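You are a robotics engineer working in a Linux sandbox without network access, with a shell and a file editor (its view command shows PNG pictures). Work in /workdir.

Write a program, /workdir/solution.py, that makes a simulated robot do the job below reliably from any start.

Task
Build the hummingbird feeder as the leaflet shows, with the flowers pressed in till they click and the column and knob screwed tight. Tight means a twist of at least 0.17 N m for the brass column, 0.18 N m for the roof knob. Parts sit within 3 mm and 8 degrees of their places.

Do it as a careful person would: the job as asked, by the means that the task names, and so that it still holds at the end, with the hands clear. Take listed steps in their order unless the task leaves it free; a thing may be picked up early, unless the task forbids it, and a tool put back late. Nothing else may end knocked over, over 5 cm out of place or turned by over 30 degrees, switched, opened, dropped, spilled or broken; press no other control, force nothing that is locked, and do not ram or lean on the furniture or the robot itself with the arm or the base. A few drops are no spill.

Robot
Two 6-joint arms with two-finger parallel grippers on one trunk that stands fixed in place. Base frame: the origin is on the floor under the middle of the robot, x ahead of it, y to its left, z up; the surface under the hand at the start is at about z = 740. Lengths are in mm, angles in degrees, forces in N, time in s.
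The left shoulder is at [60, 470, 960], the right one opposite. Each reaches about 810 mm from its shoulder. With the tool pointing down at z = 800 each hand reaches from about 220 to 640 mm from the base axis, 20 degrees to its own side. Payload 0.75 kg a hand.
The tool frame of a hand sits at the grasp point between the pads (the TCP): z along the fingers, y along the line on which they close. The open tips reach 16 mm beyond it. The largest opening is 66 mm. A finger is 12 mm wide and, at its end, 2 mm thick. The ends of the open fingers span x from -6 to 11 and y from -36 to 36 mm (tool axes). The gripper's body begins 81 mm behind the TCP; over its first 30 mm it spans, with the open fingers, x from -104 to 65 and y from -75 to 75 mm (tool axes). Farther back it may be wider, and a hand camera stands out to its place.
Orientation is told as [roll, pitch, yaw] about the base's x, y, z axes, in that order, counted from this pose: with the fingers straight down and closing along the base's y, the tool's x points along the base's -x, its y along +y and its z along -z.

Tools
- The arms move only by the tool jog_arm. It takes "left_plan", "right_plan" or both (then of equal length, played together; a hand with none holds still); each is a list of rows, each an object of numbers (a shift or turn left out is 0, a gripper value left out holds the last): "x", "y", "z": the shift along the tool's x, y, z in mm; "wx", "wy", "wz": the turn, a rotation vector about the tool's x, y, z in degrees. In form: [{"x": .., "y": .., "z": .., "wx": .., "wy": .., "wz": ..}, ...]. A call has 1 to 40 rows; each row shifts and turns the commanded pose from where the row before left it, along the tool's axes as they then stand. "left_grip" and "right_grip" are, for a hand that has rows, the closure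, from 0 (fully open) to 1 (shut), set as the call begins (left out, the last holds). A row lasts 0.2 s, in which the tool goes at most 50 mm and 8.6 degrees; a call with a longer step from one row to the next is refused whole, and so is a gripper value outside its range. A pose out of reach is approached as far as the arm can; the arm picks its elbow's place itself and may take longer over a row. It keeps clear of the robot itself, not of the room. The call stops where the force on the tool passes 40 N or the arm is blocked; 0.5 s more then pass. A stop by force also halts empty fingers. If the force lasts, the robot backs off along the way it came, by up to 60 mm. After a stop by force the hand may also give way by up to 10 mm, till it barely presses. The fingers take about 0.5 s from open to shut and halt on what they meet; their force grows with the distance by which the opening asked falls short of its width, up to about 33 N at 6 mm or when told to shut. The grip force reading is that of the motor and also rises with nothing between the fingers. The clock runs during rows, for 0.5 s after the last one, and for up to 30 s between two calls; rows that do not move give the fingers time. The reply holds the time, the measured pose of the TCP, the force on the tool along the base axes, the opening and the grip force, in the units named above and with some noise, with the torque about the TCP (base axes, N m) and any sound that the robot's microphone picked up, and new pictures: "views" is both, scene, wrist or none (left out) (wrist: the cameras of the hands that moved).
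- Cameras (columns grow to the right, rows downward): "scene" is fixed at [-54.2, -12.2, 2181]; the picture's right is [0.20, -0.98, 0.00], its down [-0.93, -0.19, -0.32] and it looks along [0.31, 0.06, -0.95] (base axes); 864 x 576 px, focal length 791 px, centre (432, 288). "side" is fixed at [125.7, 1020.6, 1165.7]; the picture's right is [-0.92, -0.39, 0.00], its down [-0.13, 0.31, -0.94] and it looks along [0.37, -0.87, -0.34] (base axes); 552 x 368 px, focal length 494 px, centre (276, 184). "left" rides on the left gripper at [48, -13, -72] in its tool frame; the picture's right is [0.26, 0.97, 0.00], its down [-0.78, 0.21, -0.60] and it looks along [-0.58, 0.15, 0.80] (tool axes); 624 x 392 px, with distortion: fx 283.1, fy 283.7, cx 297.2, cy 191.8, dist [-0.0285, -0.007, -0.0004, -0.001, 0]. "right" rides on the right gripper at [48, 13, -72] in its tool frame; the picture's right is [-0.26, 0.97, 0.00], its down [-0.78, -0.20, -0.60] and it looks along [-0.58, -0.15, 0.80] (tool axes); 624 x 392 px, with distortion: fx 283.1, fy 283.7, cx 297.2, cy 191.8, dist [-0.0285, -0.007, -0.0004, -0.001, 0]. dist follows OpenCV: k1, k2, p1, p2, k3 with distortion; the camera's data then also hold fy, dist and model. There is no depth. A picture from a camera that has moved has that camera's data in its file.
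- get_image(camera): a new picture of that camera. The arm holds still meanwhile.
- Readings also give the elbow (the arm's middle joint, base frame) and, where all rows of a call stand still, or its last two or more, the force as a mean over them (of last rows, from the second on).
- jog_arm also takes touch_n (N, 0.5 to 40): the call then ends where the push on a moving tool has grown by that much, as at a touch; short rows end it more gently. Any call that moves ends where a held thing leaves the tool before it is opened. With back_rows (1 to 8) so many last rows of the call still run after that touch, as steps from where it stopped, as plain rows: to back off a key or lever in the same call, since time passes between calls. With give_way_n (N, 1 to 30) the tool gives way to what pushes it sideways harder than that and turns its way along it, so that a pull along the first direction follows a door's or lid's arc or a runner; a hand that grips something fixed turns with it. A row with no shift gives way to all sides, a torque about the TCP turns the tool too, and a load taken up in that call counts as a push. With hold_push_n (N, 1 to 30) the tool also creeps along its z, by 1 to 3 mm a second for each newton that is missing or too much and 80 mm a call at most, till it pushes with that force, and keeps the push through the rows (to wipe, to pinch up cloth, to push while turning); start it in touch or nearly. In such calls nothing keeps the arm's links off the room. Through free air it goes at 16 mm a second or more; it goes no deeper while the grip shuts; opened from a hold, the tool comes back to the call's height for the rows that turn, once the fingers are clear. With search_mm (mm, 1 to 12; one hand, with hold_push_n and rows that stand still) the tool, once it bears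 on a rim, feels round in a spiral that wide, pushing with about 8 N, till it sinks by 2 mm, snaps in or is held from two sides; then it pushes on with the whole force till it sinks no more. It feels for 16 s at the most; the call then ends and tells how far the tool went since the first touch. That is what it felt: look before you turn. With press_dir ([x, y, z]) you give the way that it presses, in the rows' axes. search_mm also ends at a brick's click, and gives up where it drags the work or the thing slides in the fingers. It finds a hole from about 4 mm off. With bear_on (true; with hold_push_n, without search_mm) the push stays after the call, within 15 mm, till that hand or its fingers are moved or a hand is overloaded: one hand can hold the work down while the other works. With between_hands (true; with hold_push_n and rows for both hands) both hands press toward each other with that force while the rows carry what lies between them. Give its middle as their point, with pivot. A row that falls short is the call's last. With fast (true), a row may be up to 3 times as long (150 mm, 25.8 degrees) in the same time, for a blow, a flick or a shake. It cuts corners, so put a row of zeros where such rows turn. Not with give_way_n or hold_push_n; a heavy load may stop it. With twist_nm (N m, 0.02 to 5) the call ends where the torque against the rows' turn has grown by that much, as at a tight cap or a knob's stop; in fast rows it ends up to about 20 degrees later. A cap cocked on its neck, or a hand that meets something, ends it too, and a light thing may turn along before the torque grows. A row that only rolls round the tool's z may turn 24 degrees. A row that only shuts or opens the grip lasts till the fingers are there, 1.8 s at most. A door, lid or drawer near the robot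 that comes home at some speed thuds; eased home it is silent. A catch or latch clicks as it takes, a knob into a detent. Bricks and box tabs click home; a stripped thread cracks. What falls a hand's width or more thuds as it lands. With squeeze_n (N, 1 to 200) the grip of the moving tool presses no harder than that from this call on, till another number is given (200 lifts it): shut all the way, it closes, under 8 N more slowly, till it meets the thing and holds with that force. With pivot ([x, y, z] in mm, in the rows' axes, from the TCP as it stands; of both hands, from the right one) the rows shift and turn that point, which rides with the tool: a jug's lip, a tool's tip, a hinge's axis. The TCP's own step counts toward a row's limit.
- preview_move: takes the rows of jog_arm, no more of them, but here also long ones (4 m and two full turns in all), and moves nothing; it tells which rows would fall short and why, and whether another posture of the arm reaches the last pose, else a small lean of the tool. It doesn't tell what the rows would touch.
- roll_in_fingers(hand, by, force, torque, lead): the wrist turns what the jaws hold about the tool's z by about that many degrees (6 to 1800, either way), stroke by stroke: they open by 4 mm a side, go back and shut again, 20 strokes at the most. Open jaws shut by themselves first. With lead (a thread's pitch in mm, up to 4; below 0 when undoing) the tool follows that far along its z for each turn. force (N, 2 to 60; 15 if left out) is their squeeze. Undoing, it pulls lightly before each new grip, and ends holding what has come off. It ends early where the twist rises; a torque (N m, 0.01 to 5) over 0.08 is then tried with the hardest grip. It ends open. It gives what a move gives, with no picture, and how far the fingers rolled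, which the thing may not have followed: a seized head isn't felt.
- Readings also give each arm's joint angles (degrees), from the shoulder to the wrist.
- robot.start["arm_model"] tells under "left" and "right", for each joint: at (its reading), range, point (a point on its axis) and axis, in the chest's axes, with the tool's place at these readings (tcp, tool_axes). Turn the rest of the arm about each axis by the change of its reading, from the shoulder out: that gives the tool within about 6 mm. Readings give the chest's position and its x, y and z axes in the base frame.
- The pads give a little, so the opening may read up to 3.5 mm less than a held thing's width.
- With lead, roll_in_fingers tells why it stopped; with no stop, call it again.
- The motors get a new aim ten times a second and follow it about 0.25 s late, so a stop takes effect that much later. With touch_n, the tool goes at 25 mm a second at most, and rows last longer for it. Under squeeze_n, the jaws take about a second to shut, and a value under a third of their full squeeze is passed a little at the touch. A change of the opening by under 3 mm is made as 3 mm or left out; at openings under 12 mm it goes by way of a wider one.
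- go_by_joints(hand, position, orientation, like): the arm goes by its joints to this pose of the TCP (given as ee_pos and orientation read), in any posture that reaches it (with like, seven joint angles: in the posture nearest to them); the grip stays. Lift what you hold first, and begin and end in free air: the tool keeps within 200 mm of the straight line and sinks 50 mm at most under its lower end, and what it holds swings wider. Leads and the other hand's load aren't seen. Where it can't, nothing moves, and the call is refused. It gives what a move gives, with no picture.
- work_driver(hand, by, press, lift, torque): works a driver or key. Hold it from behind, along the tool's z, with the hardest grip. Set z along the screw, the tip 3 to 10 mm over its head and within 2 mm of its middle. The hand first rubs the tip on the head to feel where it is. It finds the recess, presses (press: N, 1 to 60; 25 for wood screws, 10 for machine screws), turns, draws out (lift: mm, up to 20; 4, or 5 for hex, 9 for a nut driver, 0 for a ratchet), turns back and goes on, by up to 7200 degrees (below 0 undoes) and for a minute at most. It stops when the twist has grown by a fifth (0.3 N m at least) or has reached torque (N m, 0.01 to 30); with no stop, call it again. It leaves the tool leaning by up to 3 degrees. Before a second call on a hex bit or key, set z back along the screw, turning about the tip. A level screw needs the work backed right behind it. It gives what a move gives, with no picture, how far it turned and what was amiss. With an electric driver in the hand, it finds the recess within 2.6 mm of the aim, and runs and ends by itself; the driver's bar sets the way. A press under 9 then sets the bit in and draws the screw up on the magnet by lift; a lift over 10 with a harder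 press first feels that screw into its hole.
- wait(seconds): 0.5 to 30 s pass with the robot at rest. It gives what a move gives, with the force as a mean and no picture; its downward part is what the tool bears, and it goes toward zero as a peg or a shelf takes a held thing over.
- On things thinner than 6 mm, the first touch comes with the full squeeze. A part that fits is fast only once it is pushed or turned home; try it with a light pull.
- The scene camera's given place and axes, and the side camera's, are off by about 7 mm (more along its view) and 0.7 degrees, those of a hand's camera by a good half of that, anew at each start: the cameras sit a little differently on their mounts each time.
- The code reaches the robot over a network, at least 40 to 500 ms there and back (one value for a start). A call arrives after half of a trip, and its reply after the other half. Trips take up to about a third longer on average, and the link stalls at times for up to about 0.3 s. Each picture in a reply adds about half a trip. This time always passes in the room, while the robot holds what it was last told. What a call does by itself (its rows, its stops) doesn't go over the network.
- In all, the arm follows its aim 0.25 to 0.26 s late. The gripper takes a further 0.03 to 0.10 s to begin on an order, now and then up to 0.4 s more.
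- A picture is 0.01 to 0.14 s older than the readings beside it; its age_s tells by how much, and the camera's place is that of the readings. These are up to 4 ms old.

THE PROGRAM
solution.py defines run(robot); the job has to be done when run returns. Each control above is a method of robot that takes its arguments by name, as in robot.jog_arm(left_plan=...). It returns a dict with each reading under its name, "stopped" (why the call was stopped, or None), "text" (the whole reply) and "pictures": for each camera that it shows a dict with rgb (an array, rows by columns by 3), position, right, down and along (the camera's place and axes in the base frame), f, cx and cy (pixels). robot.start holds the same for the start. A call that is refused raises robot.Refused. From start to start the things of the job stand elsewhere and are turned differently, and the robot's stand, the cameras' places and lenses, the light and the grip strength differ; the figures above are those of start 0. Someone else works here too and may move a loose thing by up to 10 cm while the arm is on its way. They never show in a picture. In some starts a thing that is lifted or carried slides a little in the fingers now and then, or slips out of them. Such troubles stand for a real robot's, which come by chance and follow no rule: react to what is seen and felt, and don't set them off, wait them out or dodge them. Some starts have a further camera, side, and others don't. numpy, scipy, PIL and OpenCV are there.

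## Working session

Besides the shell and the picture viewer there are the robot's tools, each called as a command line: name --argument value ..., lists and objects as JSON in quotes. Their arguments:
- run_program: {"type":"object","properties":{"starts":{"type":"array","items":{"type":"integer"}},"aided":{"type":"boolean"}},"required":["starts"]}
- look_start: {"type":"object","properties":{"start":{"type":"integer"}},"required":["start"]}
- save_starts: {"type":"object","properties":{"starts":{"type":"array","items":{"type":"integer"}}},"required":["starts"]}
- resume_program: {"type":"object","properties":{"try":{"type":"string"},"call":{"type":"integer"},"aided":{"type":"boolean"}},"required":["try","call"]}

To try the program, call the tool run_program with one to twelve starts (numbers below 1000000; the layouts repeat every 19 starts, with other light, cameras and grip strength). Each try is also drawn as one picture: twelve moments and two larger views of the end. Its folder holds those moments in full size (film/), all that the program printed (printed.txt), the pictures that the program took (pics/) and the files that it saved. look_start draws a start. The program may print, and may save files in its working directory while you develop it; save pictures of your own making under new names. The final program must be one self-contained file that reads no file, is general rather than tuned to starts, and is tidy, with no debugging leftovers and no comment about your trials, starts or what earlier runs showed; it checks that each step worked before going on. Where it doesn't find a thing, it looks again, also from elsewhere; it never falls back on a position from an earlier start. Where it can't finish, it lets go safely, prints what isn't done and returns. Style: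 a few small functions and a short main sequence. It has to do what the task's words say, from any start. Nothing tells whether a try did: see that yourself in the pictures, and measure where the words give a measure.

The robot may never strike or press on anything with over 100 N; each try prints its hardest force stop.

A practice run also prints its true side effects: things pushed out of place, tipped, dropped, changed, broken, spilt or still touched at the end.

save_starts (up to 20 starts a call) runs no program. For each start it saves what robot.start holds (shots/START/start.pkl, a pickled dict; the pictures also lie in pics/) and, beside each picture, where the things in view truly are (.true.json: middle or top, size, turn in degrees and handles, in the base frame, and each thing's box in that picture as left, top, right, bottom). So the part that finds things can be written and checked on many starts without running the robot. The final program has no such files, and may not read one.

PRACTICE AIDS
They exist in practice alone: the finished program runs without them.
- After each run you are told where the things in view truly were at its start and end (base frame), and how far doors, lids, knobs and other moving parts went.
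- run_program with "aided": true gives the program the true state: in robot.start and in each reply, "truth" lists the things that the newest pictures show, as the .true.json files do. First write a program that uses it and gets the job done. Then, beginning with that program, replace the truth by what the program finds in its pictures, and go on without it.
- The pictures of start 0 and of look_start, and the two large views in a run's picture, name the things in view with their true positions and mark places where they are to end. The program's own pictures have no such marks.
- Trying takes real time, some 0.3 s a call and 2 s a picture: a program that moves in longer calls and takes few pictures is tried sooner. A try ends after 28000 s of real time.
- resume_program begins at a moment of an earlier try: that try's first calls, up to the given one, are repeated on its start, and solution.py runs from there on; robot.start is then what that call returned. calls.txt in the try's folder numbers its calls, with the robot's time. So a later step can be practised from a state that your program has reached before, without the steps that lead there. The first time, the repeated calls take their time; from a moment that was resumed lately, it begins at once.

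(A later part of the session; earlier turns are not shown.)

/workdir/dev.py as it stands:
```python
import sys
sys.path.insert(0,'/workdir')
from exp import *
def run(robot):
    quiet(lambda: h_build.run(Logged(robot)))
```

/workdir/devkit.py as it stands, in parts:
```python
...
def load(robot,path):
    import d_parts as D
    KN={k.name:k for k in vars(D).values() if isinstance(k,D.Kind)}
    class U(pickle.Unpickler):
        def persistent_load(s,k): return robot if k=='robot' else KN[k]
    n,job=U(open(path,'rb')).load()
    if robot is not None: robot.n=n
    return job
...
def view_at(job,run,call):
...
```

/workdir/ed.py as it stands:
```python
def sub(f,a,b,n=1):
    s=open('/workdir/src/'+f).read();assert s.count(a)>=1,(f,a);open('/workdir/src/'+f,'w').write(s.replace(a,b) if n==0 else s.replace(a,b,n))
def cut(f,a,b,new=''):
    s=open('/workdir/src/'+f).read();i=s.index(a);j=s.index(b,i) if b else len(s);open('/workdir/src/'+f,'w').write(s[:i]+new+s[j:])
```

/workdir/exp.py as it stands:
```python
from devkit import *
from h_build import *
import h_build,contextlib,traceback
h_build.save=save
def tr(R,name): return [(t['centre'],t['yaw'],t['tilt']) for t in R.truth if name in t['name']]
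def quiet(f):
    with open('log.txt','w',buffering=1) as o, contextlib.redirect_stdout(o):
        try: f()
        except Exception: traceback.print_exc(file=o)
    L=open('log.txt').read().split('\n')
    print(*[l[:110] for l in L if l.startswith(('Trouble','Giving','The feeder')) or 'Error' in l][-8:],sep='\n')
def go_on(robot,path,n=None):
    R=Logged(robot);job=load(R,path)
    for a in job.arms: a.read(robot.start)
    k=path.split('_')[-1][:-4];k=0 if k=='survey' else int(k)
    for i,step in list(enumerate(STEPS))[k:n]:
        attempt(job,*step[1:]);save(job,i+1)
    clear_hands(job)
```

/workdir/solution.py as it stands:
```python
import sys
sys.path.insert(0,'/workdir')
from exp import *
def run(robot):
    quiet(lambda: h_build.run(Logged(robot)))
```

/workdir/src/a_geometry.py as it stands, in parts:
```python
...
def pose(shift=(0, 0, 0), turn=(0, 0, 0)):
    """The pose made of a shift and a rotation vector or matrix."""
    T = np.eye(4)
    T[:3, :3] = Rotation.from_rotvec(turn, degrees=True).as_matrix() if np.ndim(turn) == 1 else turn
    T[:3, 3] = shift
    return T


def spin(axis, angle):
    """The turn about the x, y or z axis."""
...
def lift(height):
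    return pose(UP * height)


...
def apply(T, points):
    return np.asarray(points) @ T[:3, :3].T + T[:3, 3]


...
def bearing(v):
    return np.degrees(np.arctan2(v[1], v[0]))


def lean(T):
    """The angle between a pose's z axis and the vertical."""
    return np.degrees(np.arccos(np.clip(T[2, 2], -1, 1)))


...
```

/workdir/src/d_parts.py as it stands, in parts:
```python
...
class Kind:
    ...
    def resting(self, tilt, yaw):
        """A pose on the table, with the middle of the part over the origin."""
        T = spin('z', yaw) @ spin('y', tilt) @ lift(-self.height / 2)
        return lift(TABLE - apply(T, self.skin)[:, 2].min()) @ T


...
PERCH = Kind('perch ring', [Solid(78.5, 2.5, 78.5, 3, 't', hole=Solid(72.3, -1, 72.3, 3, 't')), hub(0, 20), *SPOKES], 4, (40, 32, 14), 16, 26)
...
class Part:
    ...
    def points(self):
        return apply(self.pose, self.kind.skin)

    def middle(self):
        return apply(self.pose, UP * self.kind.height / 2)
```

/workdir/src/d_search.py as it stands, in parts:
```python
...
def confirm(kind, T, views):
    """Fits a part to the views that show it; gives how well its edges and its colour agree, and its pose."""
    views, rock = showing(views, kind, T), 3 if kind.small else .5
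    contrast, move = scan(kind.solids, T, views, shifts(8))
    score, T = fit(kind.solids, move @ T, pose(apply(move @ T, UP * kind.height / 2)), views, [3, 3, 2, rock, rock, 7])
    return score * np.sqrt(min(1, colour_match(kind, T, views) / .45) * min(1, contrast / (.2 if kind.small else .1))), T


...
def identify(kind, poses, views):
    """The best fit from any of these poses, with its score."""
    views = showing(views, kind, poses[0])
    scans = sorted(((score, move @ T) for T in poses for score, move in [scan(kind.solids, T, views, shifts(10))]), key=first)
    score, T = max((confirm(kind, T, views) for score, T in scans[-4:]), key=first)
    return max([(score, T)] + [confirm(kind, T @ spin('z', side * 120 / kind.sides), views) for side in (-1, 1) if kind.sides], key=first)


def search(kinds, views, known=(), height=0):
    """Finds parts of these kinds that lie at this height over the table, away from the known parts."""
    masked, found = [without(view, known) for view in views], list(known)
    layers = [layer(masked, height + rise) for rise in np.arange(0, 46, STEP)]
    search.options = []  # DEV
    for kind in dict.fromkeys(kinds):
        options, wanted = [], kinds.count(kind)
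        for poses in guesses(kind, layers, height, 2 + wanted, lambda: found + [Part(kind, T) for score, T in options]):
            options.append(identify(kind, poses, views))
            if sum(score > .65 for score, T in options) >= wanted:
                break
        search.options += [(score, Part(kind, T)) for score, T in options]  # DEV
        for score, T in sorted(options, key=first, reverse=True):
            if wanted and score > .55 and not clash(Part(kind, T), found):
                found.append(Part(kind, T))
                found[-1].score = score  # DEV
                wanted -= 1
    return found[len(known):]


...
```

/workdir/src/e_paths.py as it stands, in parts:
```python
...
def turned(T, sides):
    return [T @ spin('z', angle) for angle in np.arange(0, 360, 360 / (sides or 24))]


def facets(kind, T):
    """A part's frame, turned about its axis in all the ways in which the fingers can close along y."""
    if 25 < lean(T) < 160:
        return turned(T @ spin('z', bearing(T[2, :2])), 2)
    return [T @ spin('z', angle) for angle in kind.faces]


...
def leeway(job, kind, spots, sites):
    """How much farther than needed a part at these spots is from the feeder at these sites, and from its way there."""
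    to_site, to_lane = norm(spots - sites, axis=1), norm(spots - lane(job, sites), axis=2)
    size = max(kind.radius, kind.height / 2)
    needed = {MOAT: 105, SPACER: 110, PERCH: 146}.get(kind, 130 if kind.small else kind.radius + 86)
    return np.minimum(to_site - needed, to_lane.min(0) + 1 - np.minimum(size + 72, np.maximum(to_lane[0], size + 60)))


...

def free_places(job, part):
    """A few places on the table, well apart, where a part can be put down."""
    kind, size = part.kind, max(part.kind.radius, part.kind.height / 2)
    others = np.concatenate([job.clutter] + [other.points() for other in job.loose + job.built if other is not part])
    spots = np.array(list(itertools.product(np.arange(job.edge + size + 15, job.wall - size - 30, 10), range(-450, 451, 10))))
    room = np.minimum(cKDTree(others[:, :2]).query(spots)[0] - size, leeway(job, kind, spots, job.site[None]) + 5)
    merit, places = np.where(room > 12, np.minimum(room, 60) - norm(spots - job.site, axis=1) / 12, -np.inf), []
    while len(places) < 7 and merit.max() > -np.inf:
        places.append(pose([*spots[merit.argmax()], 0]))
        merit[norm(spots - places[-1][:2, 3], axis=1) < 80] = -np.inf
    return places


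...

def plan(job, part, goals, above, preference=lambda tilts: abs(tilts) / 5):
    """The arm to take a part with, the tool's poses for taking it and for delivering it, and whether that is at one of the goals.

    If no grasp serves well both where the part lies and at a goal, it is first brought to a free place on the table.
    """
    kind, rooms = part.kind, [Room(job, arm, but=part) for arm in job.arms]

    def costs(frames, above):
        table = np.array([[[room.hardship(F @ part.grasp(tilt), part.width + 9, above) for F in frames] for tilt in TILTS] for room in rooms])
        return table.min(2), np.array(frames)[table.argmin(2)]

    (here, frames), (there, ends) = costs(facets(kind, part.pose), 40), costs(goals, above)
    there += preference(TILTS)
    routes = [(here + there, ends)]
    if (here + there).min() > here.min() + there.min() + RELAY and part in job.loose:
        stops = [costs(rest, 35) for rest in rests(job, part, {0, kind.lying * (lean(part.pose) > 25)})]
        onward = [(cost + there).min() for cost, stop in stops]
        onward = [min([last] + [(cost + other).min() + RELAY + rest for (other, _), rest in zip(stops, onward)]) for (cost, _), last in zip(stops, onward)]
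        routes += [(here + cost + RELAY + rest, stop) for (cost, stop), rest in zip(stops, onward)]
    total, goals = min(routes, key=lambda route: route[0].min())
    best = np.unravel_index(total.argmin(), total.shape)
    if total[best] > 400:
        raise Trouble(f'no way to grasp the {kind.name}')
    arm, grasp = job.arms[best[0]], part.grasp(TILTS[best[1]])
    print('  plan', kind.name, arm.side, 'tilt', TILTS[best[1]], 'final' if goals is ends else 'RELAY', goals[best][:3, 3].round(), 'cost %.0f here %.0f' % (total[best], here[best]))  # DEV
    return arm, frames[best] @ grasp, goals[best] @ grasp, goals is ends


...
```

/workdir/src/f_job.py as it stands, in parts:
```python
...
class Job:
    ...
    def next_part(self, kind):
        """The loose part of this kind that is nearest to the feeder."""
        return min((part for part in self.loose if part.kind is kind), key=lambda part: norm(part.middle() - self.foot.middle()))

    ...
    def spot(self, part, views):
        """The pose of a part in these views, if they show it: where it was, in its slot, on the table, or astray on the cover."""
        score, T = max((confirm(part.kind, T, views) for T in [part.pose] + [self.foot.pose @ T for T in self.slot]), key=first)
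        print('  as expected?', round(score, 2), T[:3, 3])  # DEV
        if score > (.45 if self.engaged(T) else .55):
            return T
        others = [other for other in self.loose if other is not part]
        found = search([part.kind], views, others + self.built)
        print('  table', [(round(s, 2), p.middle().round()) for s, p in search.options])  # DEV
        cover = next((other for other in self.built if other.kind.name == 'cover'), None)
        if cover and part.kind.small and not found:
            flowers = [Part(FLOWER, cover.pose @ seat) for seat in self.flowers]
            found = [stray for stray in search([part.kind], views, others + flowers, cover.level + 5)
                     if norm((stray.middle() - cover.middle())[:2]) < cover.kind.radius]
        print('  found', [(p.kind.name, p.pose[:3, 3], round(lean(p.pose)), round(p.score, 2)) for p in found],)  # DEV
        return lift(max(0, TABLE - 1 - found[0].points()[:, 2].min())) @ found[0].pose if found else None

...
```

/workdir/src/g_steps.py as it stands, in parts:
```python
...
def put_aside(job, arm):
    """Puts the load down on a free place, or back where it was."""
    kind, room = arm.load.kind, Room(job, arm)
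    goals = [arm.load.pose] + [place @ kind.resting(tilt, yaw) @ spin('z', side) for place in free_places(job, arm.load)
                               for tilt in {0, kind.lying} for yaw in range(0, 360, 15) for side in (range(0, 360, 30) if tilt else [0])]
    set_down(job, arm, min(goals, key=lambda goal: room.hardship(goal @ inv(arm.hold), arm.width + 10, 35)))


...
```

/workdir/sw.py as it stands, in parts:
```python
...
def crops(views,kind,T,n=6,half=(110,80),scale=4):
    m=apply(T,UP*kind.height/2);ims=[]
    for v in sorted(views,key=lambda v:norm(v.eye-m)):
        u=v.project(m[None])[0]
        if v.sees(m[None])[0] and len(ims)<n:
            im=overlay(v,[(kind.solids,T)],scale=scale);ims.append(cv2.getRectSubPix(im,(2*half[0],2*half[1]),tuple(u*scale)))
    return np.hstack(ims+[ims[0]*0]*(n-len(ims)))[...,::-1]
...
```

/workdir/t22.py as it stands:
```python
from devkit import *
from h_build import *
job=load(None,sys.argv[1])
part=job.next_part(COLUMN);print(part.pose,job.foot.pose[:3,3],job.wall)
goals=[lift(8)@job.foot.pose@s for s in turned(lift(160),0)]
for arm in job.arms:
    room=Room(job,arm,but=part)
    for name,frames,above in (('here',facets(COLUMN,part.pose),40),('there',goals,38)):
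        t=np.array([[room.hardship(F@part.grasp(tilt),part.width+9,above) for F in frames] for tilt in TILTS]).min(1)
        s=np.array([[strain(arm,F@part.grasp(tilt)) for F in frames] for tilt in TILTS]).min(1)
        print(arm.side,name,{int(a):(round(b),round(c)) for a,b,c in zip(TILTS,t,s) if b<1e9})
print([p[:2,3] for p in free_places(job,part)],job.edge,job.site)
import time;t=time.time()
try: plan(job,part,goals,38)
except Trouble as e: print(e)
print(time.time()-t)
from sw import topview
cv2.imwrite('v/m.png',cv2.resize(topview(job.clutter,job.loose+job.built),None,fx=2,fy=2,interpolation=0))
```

View /workdir/v/m.png

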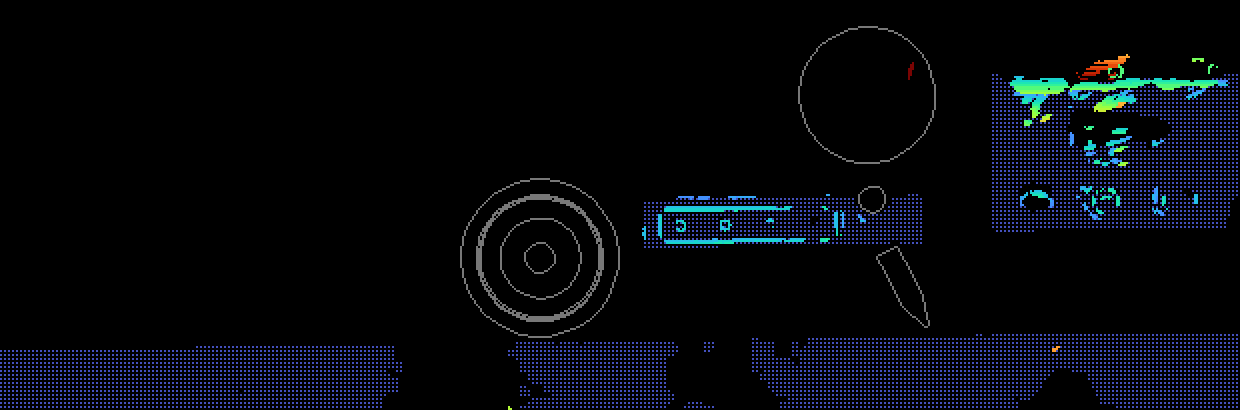

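```bash
cd /workdir; python - <<'EOF'
from ed import *
cut('e_paths.py','def free_places(job, part):','def plan(job',
'''def free_places(job, part, tilt, step):
    """Poses in which a part can be put down at this tilt: for every step of its turn, two near each arm."""
    kind, places = part.kind, []
    others = cKDTree(np.concatenate([job.clutter] + [other.points() for other in job.loose + job.built if other is not part])[:, :2])
    spots = np.array(list(itertools.product(np.arange(job.edge, job.wall, 10), range(-450, 451, 10))))
    for T in (kind.resting(tilt, yaw) for yaw in range(0, 360, step)):
        axis = spots[:, None] + apply(T, np.outer([.15, .5, .85], kind.height * UP))[:, :2]
        room = np.min([others.query(axis)[0], axis[..., 0] - job.edge + 8, job.wall - axis[..., 0] - 10], axis=(0, 2)) - kind.radius
        room = np.minimum(room, leeway(job, kind, spots, job.site[None]) + 5)
        for arm in job.arms:
            merit = np.minimum(room, 50) - norm(spots - job.site, axis=1) / 12 - np.maximum(0, norm(spots - arm.shoulder[:2], axis=1) - 500) / 4
            merit[room < 12] = -np.inf
            for _ in range(2 if tilt else 3):
                if merit.max() > -np.inf:
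                    places.append(pose([*spots[merit.argmax()], 0]) @ T)
                    merit[norm(spots - spots[merit.argmax()], axis=1) < 80] = -np.inf
    return places


def rests(job, part, tilts):
    """Ways to put a part down at these tilts, each given as the frames in which it can be gripped there."""
    return [facets(part.kind, T) if tilt else turned(T, 12) for tilt in tilts for T in free_places(job, part, tilt, 45 if tilt else 360)]


''')
sub('g_steps.py','''    goals = [arm.load.pose] + [place @ kind.resting(tilt, yaw) @ spin('z', side) for place in free_places(job, arm.load)
                               for tilt in {0, kind.lying} for yaw in range(0, 360, 15) for side in (range(0, 360, 30) if tilt else [0])]
''','''    places = [T for tilt in {0, kind.lying} for T in free_places(job, arm.load, tilt, 20 if tilt else 360)]
    goals = [arm.load.pose] + [goal for T in places for goal in turned(T, 12)]
''')
EOF
sed -i 's/^print(\[p\[:2,3\] for p in free_places(job,part)\]/print([p[:2,3].round().tolist() for p in free_places(job,part,0,360)]/' t22.py; python t22.py runs/043_start8/state_10.pkl | tail -3
```

```text
[[427.0, 230.0], [507.0, 240.0], [377.0, 300.0], [507.0, -140.0], [347.0, -90.0], [357.0, -170.0]] 316.835921124902 [381.84  60.  ]
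  plan column right tilt -85 RELAY [ 568. -140.  751.] cost 71 here 11
4.6556665897369385
```

```bash
cd /workdir; for r in runs/04[0123]*; do echo "== $r: $(grep -c checkpoint $r/log.txt) cps, $(tail -1 $r/calls.log | cut -d' ' -f1,2)"; grep -E "^Trouble|^Giving|^The feeder|^  found \[" $r/log.txt | cut -c1-150 | uniq -c | head -8; done
```

```text
== runs/040_start0:  cps, 959 1966.5
== runs/041_start1: 10 cps, 626 1187.1
      1 Trouble: the feeder is not where it was
      1 Trouble: the flower is not in the fingers
      5 Trouble: the right hand did not get there
      1 Giving up, as this step keeps going wrong. Not done: flower, column, screwing the column, roof, knob, screwing the knob
== runs/041_start14: 16 cps, 1106 1986.8
      1 Trouble: the feeder is not where it was
      1 Trouble: the left hand was stopped: stopped in row 5 (left hand): the force on the tool passed its limit at 46 N (the readings are from after the stop
      1 Trouble: the right hand did not get there
      1 The feeder is built.
== runs/041_start16: 10 cps, 810 1293.9
      2 Trouble: the feeder is not where it was
      4 Trouble: the right hand did not get there
      1 Trouble: the flower does not go in
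      1 Trouble: the right hand did not get there
      1 Giving up, as this step keeps going wrong. Not done: flower, column, screwing the column, roof, knob, screwing the knob
      1 Trouble: the right hand did not get there
== runs/041_start2: 16 cps, 978 1555.2
      1 Trouble: the feeder is not where it was
      1 The feeder is built.
== runs/041_start3: 10 cps, 1394 2855.1
      1 Trouble: something keeps the fingers from the flower
      1 Trouble: the left hand was stopped: stopped in row 3 (left hand): the force on the tool passed its limit at 40 N (the readings are from after the stop
      2 Trouble: the flower is not where it was
      1 Trouble: the left hand was stopped: stopped in row 3 (left hand): the force on the tool passed its limit at 40 N (the readings are from after the stop
      1 Trouble: the left hand was stopped: stopped in row 1 (left hand): the force on the tool passed its limit at 40 N (the readings are from after the stop
      1 Trouble: the flower does not go in
      1 Trouble: the right hand was stopped: stopped in row 2 (right hand): the force on the tool passed its limit at 40 N (the readings are from after the st
      1 Trouble: the right hand was stopped: stopped in row 3 (right hand): the force on the tool passed its limit at 40 N (the readings are from after the st
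== runs/041_start5: 16 cps, 994 1896.1
      1 Trouble: the right hand did not get there
      1 Trouble: the feeder is not where it was
      1 The feeder is built.
== runs/041_start6: 10 cps, 747 1821.2
      1 Trouble: the feeder is not where it was
      1 Trouble: the left hand was stopped: stopped in row 5 (left hand): the force on the tool passed its limit at 40 N (the readings are from after the stop
      1 Trouble: the flower does not click
      1 Trouble: the flower is not where it was
      4 Trouble: the right hand did not get there
      1 Trouble: the flower is not in the fingers
      1 Giving up, as this step keeps going wrong. Not done: flower, column, screwing the column, roof, knob, screwing the knob
      1 Trouble: the flower is not in the fingers
== runs/041_start7: 8 cps, 683 1633.6
      1 Trouble: the foot is not at its site
      1 Trouble: the flower is not where it was
      1 Trouble: the left hand was stopped: stopped in row 3 (left hand): the force on the tool passed its limit at 40 N (the readings are from after the stop
      2 Trouble: the flower is nowhere to be seen
      6 Trouble: the flower has shifted in the fingers
      1 Giving up, as this step keeps going wrong. Not done: flower, flower, flower, column, screwing the column, roof, knob, screwing the knob
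      1 Trouble: the flower has shifted in the fingers
== runs/042_start1: 16 cps, 1563 2511.9
      1 Trouble: something keeps the fingers from the perch ring
      1   found [('perch ring', array([482.56, 330.82, 739.76]), 0, np.float64(0.75))] of [0.75]
      1 Trouble: the perch ring does not go in
      1 Trouble: the left hand was stopped: stopped in row 1 (left hand): the force on the tool passed its limit at 40 N (the readings are from after the stop
      1   found [('perch ring', array([454.94, 389.62, 739.98]), 0, np.float64(0.77))] of [0.77]
      1 Trouble: the knob has shifted in the fingers
      1   found [('knob', array([529.45,  -6.13, 739.52]), 2, np.float64(0.73))] of [0.73]
      1 Trouble: the knob is not where it was
== runs/042_start16: 16 cps, 887 1492.3
      1 Trouble: the column is not where it was
      1   found [('column', array([ 419.49, -170.09,  752.54]), 93, np.float64(0.79))] of [0.79]
      1 Trouble: the right hand was stopped: stopped in row 3 (right hand): the held thing left the tool; the commanded pose is now the measured one
      1   found [('roof', array([ 479.11, -344.42,  739.69]), 0, np.float64(0.82))] of [0.82]
      1 The feeder is built.
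== runs/042_start3: 16 cps, 770 1297.9
      1 The feeder is built.
== runs/042_start6: 11 cps, 1333 3834.6
      1 Trouble: something keeps the fingers from the column
      1   found [] of [0.12 0.08 0.08 0.05 0.05 0.05]
      1   found [] of [0.08 0.09 0.08 0.1  0.13 0.08]
      1   found [] of [0.07 0.05 0.07 0.08 0.14 0.07]
      1   found [] of [0.05 0.07 0.08 0.08 0.08 0.08]
      1 Trouble: the column is nowhere to be seen
      1   found [] of [0.08 0.04 0.05 0.12 0.04 0.07]
      1   found [] of [0.08 0.1  0.14 0.1  0.14 0.14]
== runs/042_start7: 6 cps, 560 1178.6
      1 Trouble: the feeder is not where it was
      1   found [('ant moat', array([505.12,  20.51, 738.58]), 0, np.float64(0.6))] of [0.6  0.08 0.08]
      1 Trouble: something keeps the fingers from the cover
      1   found [('cover', array([470.96, -95.74, 740.48]), 1, np.float64(0.79))] of [0.79]
      1 Trouble: something keeps the fingers from the cover
      1   found [('cover', array([485.05, -92.72, 740.44]), 1, np.float64(0.8))] of [0.8]
      1 Trouble: something keeps the fingers from the cover
      1   found [('cover', array([482.74, -85.77, 740.42]), 1, np.float64(0.8))] of [0.8]
== runs/043_start4: 16 cps, 1277 2142.5
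      1 Trouble: the ant moat does not go in
      1 Trouble: something keeps the fingers from the ant moat
      1 Trouble: the left hand was stopped: stopped in row 4 (left hand): the held thing left the tool; the commanded pose is now the measured one
      1 The feeder is built.
== runs/043_start6: 4 cps, 793 2431.1
      1 Trouble: the left hand was stopped: stopped in row 15 (left hand): the held thing left the tool; the commanded pose is now the measured one
      4   found []
      1 Trouble: the perch ring is nowhere to be seen
      4   found []
      1 Trouble: the perch ring is nowhere to be seen
      4   found []
      1 Trouble: the perch ring is nowhere to be seen
      4   found []
== runs/043_start7: 16 cps, 894 1538.1
      1 Trouble: the flower is not in the fingers
      1   found [('flower', array([485.9 , 236.99, 766.05]), 179, np.float64(0.61))]
      1   found [('flower', array([355.72, 262.87, 742.23]), 67, np.float64(0.58))]
      1 The feeder is built.
== runs/043_start8: 11 cps, 568 1236.2
      1 Trouble: the right hand did not get there
      6 Trouble: no way to grasp the column
      1 Giving up, as this step keeps going wrong. Not done: column, screwing the column, roof, knob, screwing the knobgrep: runs/040_start0/log.txt: No such file or directory
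grep: runs/040_start0/log.txt: No such file or directory
```

```bash
cd /workdir; cat t19.py; grep -n "get_image" runs/043_start6/calls.log | awk -F: '{print $2}' | awk '$1>240 && $1<330{printf "%s ",$1}'; echo; sed -n '/checkpoint 3/,$p' runs/043_start6/log.txt | head -30 | cut -c1-200
```

```text
from devkit import *
from h_build import *
import time
run='042_start6'
job=load(None,f'runs/{run}/state_10.pkl')
calls=[int(l.split()[0]) for l in open(f'runs/{run}/calls.log') if ' get_image ' in l]
part=job.next_part(COLUMN);print(part.pose[:3,3],part.middle())
for a,b in ((761,772),(774,788),(789,826)):
    cs=[c for c in calls if a<=c<=b];print(cs)
    views=[view_at(job,run,c) for c in cs]
    t=time.time();print('confirm',confirm(COLUMN,part.pose,views)[0])
    known=[p for p in job.loose+job.built if p is not part]
    for vs in (views,[without(v,known) for v in views]):
        f=search([COLUMN],vs,known);print([(round(s,2),p.middle().round()) for s,p in search.options],time.time()-t)
255 258 261 263 265 267 269 271 274 276 278 281 283 285 287 289 291 293 295 297 300 302 304 306 308 310 312 314 316 319 321 323 325 327 329 
== checkpoint 3 call 232 t 524
  plan perch ring left tilt 0 final [331.  30. 835.] cost 0 here 0
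  seen [ 0.33 -0.35 -0.38 -0.04 -0.02 -0.1 ] 0.72 0.75
  gripped 24.8 [-0.32  0.89 -0.53]
  jog: left heard: thud / stopped in row 15 (left hand): the held thing left the tool; the commanded pose is now the measured one
Trouble: the left hand was stopped: stopped in row 15 (left hand): the held thing left the tool; the commanded pose is now the measured one
TROUBLE at call 247
  found feeder [332.64  29.56 739.8 ] 2.0 0.61
  track [-0.18  0.77 -2.37  0.11 -0.07 -0.53] other [ 0.39 -1.29  1.48] hold  top [ 0.4 -0.2  1.3 -0. ] [0.76 0.67 0.74]
  as expected? 0.07 [458.51 328.89 740.06]
  table [(np.float64(0.3), array([389., 185., 751.])), (np.float64(0.1), array([390., 433., 749.])), (np.float64(0.09), array([530., 292., 749.]))]
  found []
  as expected? 0.09 [328.99  37.58 843.78]
  table [(np.float64(0.25), array([393., 200., 751.])), (np.float64(0.11), array([502., 103., 750.])), (np.float64(0.14), array([ 334., -175.,  749.]))]
  found []
  as expected? 0.09 [337.69  23.68 879.04]
  table [(np.float64(0.31), array([398., 191., 752.])), (np.float64(0.13), array([455., 246., 750.])), (np.float64(0.06), array([599., 506., 751.]))]
  found []
  as expected? 0.1 [331.68  22.87 874.07]
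  table [(np.float64(0.27), array([398., 191., 754.])), (np.float64(0.09), array([ 444., -544.,  749.])), (np.float64(0.1), array([390., 434., 749.]))]
  found []
Trouble: the perch ring is nowhere to be seen
TROUBLE at call 354
  found feeder [332.51  29.15 739.91] -1.0 0.59
  track [-0.26  0.3  -2.55  0.09 -0.05 -0.27] other [ 1.16 -0.81  1.34] hold  top [ 0.4 -0.1  1.4 -0. ] [0.76 0.68 0.76]
  as expected? 0.06 [458.85 328.83 739.8 ]
  table [(np.float64(0.27), array([390., 185., 751.])), (np.float64(0.1), array([390., 433., 748.])), (np.float64(0.09), array([529., 285., 750.]))]
  found []
  as expected? 0.12 [459.26 339.72 740.04]
  table [(np.float64(0.24), array([392., 201., 752.])), (np.float64(0.11), array([508., 106., 750.])), (np.float64(0.15), array([537., 281., 750.]))]
```

```bash
cd /workdir; python - <<'EOF'
from ed import *
sub('d_search.py',"3 if kind.small else .5","3 if kind.small or lean(T) > 2 else .5")
sub('d_search.py','''def search(kinds''','''def propped(kind, T):
    """Poses of a large part that lies about at T, but on top of something."""
    tilted = [kind.resting(tilt, yaw) @ spin('z', -yaw) for tilt in (6, 12, 18, 24) for yaw in range(0, 360, 30)]
    level = [lift(rise) @ kind.resting(0, 0) for rise in (10, 19, 28)]
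    return [pose([*T[:2, 3], 0]) @ P @ spin('z', bearing(T[:, 0]) + turn) for P in tilted + level for turn in (0, 30, 60)[:kind.sides or 1]]


def search(kinds''')
sub('d_search.py','''        search.options += [''','''        if options and not kind.small and max(map(first, options)) < .6:
            options += [identify(kind, propped(kind, T), views) for score, T in sorted(options, key=first)[-2:]]
        search.options += [''')
EOF
cat > t19.py <<'EOF'
from devkit import *
from h_build import *
import time
run='043_start6'
job=load(None,f'runs/{run}/state_3.pkl')
calls=[int(l.split()[0]) for l in open(f'runs/{run}/calls.log') if ' get_image ' in l]
part=job.next_part(PERCH);print(part.pose[:3,3],part.middle())
for a,b in ((260,266),(267,279),(280,317)):
    cs=[c for c in calls if a<=c<=b];print(cs)
    views=[view_at(job,run,c) for c in cs]
    t=time.time()
    known=[p for p in job.loose+job.built if p is not part]
    f=search([PERCH],views,known);print([(round(s,2),p.middle().round(),round(lean(p.pose))) for s,p in search.options],time.time()-t)
    if f: 
        from sw import crops
        cv2.imwrite(f'v/m.png',crops(views,PERCH,f[0].pose,3,(280,220),2))
EOF
python t19.py
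```

```text
[466.48 332.49 740.49] [466.45 332.46 750.49]
[261, 263, 265]
[(np.float64(0.16), array([388., 433., 750.]), 0), (np.float64(0.08), array([577., 300., 750.]), 0), (np.float64(0.07), array([532., 508., 749.]), 1), (np.float64(0.12), array([575., 287., 757.]), 7), (np.float64(0.11), array([384., 429., 757.]), 5)] 9.583277463912964
[267, 269, 271, 274, 276, 278]
[(np.float64(0.27), array([392., 206., 751.]), 0), (np.float64(0.13), array([ 337., -205.,  749.]), 1), (np.float64(0.13), array([578., 107., 750.]), 0), (np.float64(0.16), array([ 337., -189.,  779.]), 24), (np.float64(0.52), array([391., 194., 767.]), 12)] 12.809837341308594
[281, 283, 285, 287, 289, 291, 293, 295, 297, 300, 302, 304, 306, 308, 310, 312, 314, 316]
[(np.float64(0.3), array([397., 191., 752.]), 0), (np.float64(0.16), array([534., 434., 747.]), 0), (np.float64(0.09), array([ 335., -236.,  749.]), 0), (np.float64(0.11), array([528., 434., 754.]), 7), (np.float64(0.62), array([390., 195., 765.]), 13)] 19.286492586135864
```

View /workdir/v/m.png

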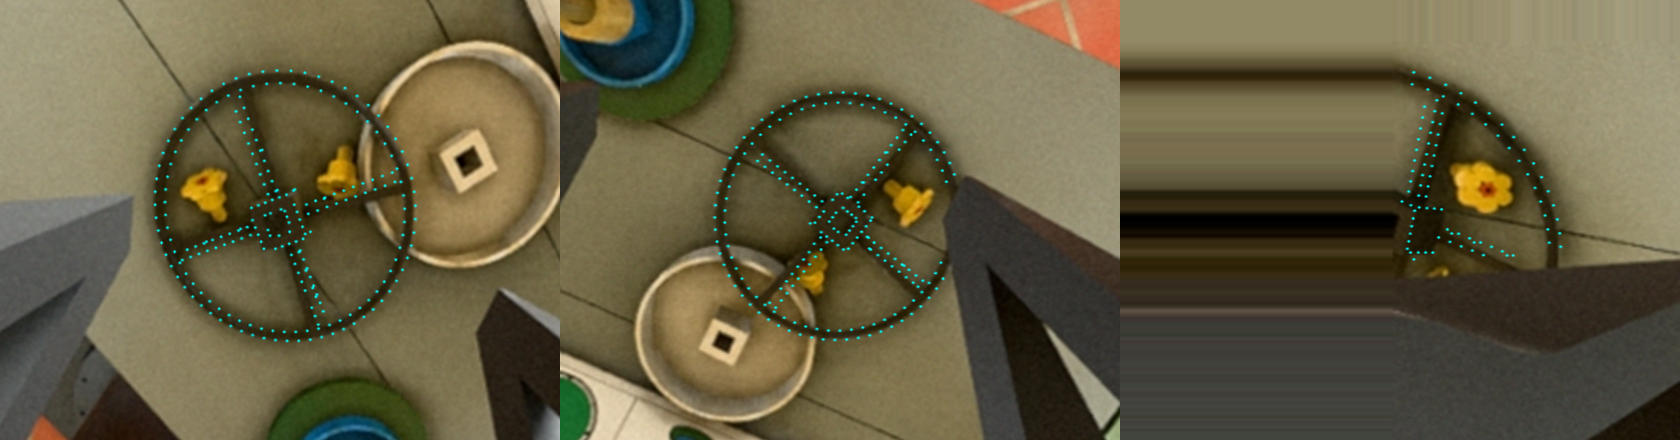

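```bash
cd /workdir; python - <<'EOF'
from ed import *
sub('d_search.py','''    score, T = max((confirm(kind, T, views) for score, T in scans[-4:]), key=first)
    return max([(score, T)] + [confirm(kind, T @ spin('z', side * 120 / kind.sides), views) for side in (-1, 1) if kind.sides], key=first)
''','''    best = max((confirm(kind, T, views) for score, T in scans[-4:]), key=first)
    for turn in {0: (), 4: (30, 8)}.get(kind.sides, [120 / max(1, kind.sides)]):
        best = max([best] + [confirm(kind, best[1] @ spin('z', side * turn), views) for side in (-1, 1)], key=first)
    return best
''')
sub('d_search.py',"for turn in {0: (), 4: (30, 8)}.get(kind.sides, [120 / max(1, kind.sides)]):","for turn in [share / kind.sides for share in (120, 32) if kind.sides]:")
sub('e_paths.py',"    if 25 < lean(T) < 160:","    if kind.lying and 25 < lean(T) < 160:")
sub('f_job.py',"others = [other for other in self.loose if other is not part]","others = [other for other in self.loose if other is not part and part.kind.small]")
EOF
python t19.py
cat > build.py <<'EOF'
"""joins src/ into one file: python build.py [out]"""
import glob,re,sys
text=''
for f in sorted(glob.glob('/workdir/src/[a-h]_*.py')):
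    text+=''.join(l for l in open(f) if not re.search(r'# (DEV|BUILD)\s*$',l))
open(sys.argv[1] if len(sys.argv)>1 else '/workdir/final.py','w').write(text)
print(text.count('\n'),'lines')
EOF
python build.py; python -c "import final"; python -m pyflakes final.py 2>&1 | head
```

```text
[466.48 332.49 740.49] [466.45 332.46 750.49]
[261, 263, 265]
[(np.float64(0.16), array([388., 433., 750.]), 0), (np.float64(0.08), array([577., 300., 750.]), 0), (np.float64(0.07), array([532., 508., 749.]), 1), (np.float64(0.12), array([575., 287., 757.]), 7), (np.float64(0.11), array([384., 429., 757.]), 5)] 10.757318019866943
[267, 269, 271, 274, 276, 278]
[(np.float64(0.27), array([392., 206., 751.]), 0), (np.float64(0.13), array([ 337., -205.,  749.]), 1), (np.float64(0.13), array([571., 115., 750.]), 0), (np.float64(0.16), array([ 340., -189.,  778.]), 24), (np.float64(0.65), array([390., 194., 767.]), 12)] 14.080124855041504
[281, 283, 285, 287, 289, 291, 293, 295, 297, 300, 302, 304, 306, 308, 310, 312, 314, 316]
[(np.float64(0.32), array([394., 193., 754.]), 0), (np.float64(0.16), array([534., 434., 747.]), 0), (np.float64(0.09), array([ 335., -236.,  749.]), 0), (np.float64(0.11), array([528., 434., 754.]), 7), (np.float64(0.72), array([390., 195., 765.]), 13)] 20.636826992034912
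1708 lines
python3.13: No module named pyflakes
```

```bash
cd /workdir; cp dev.py solution.py
```

```text
(no output)
```

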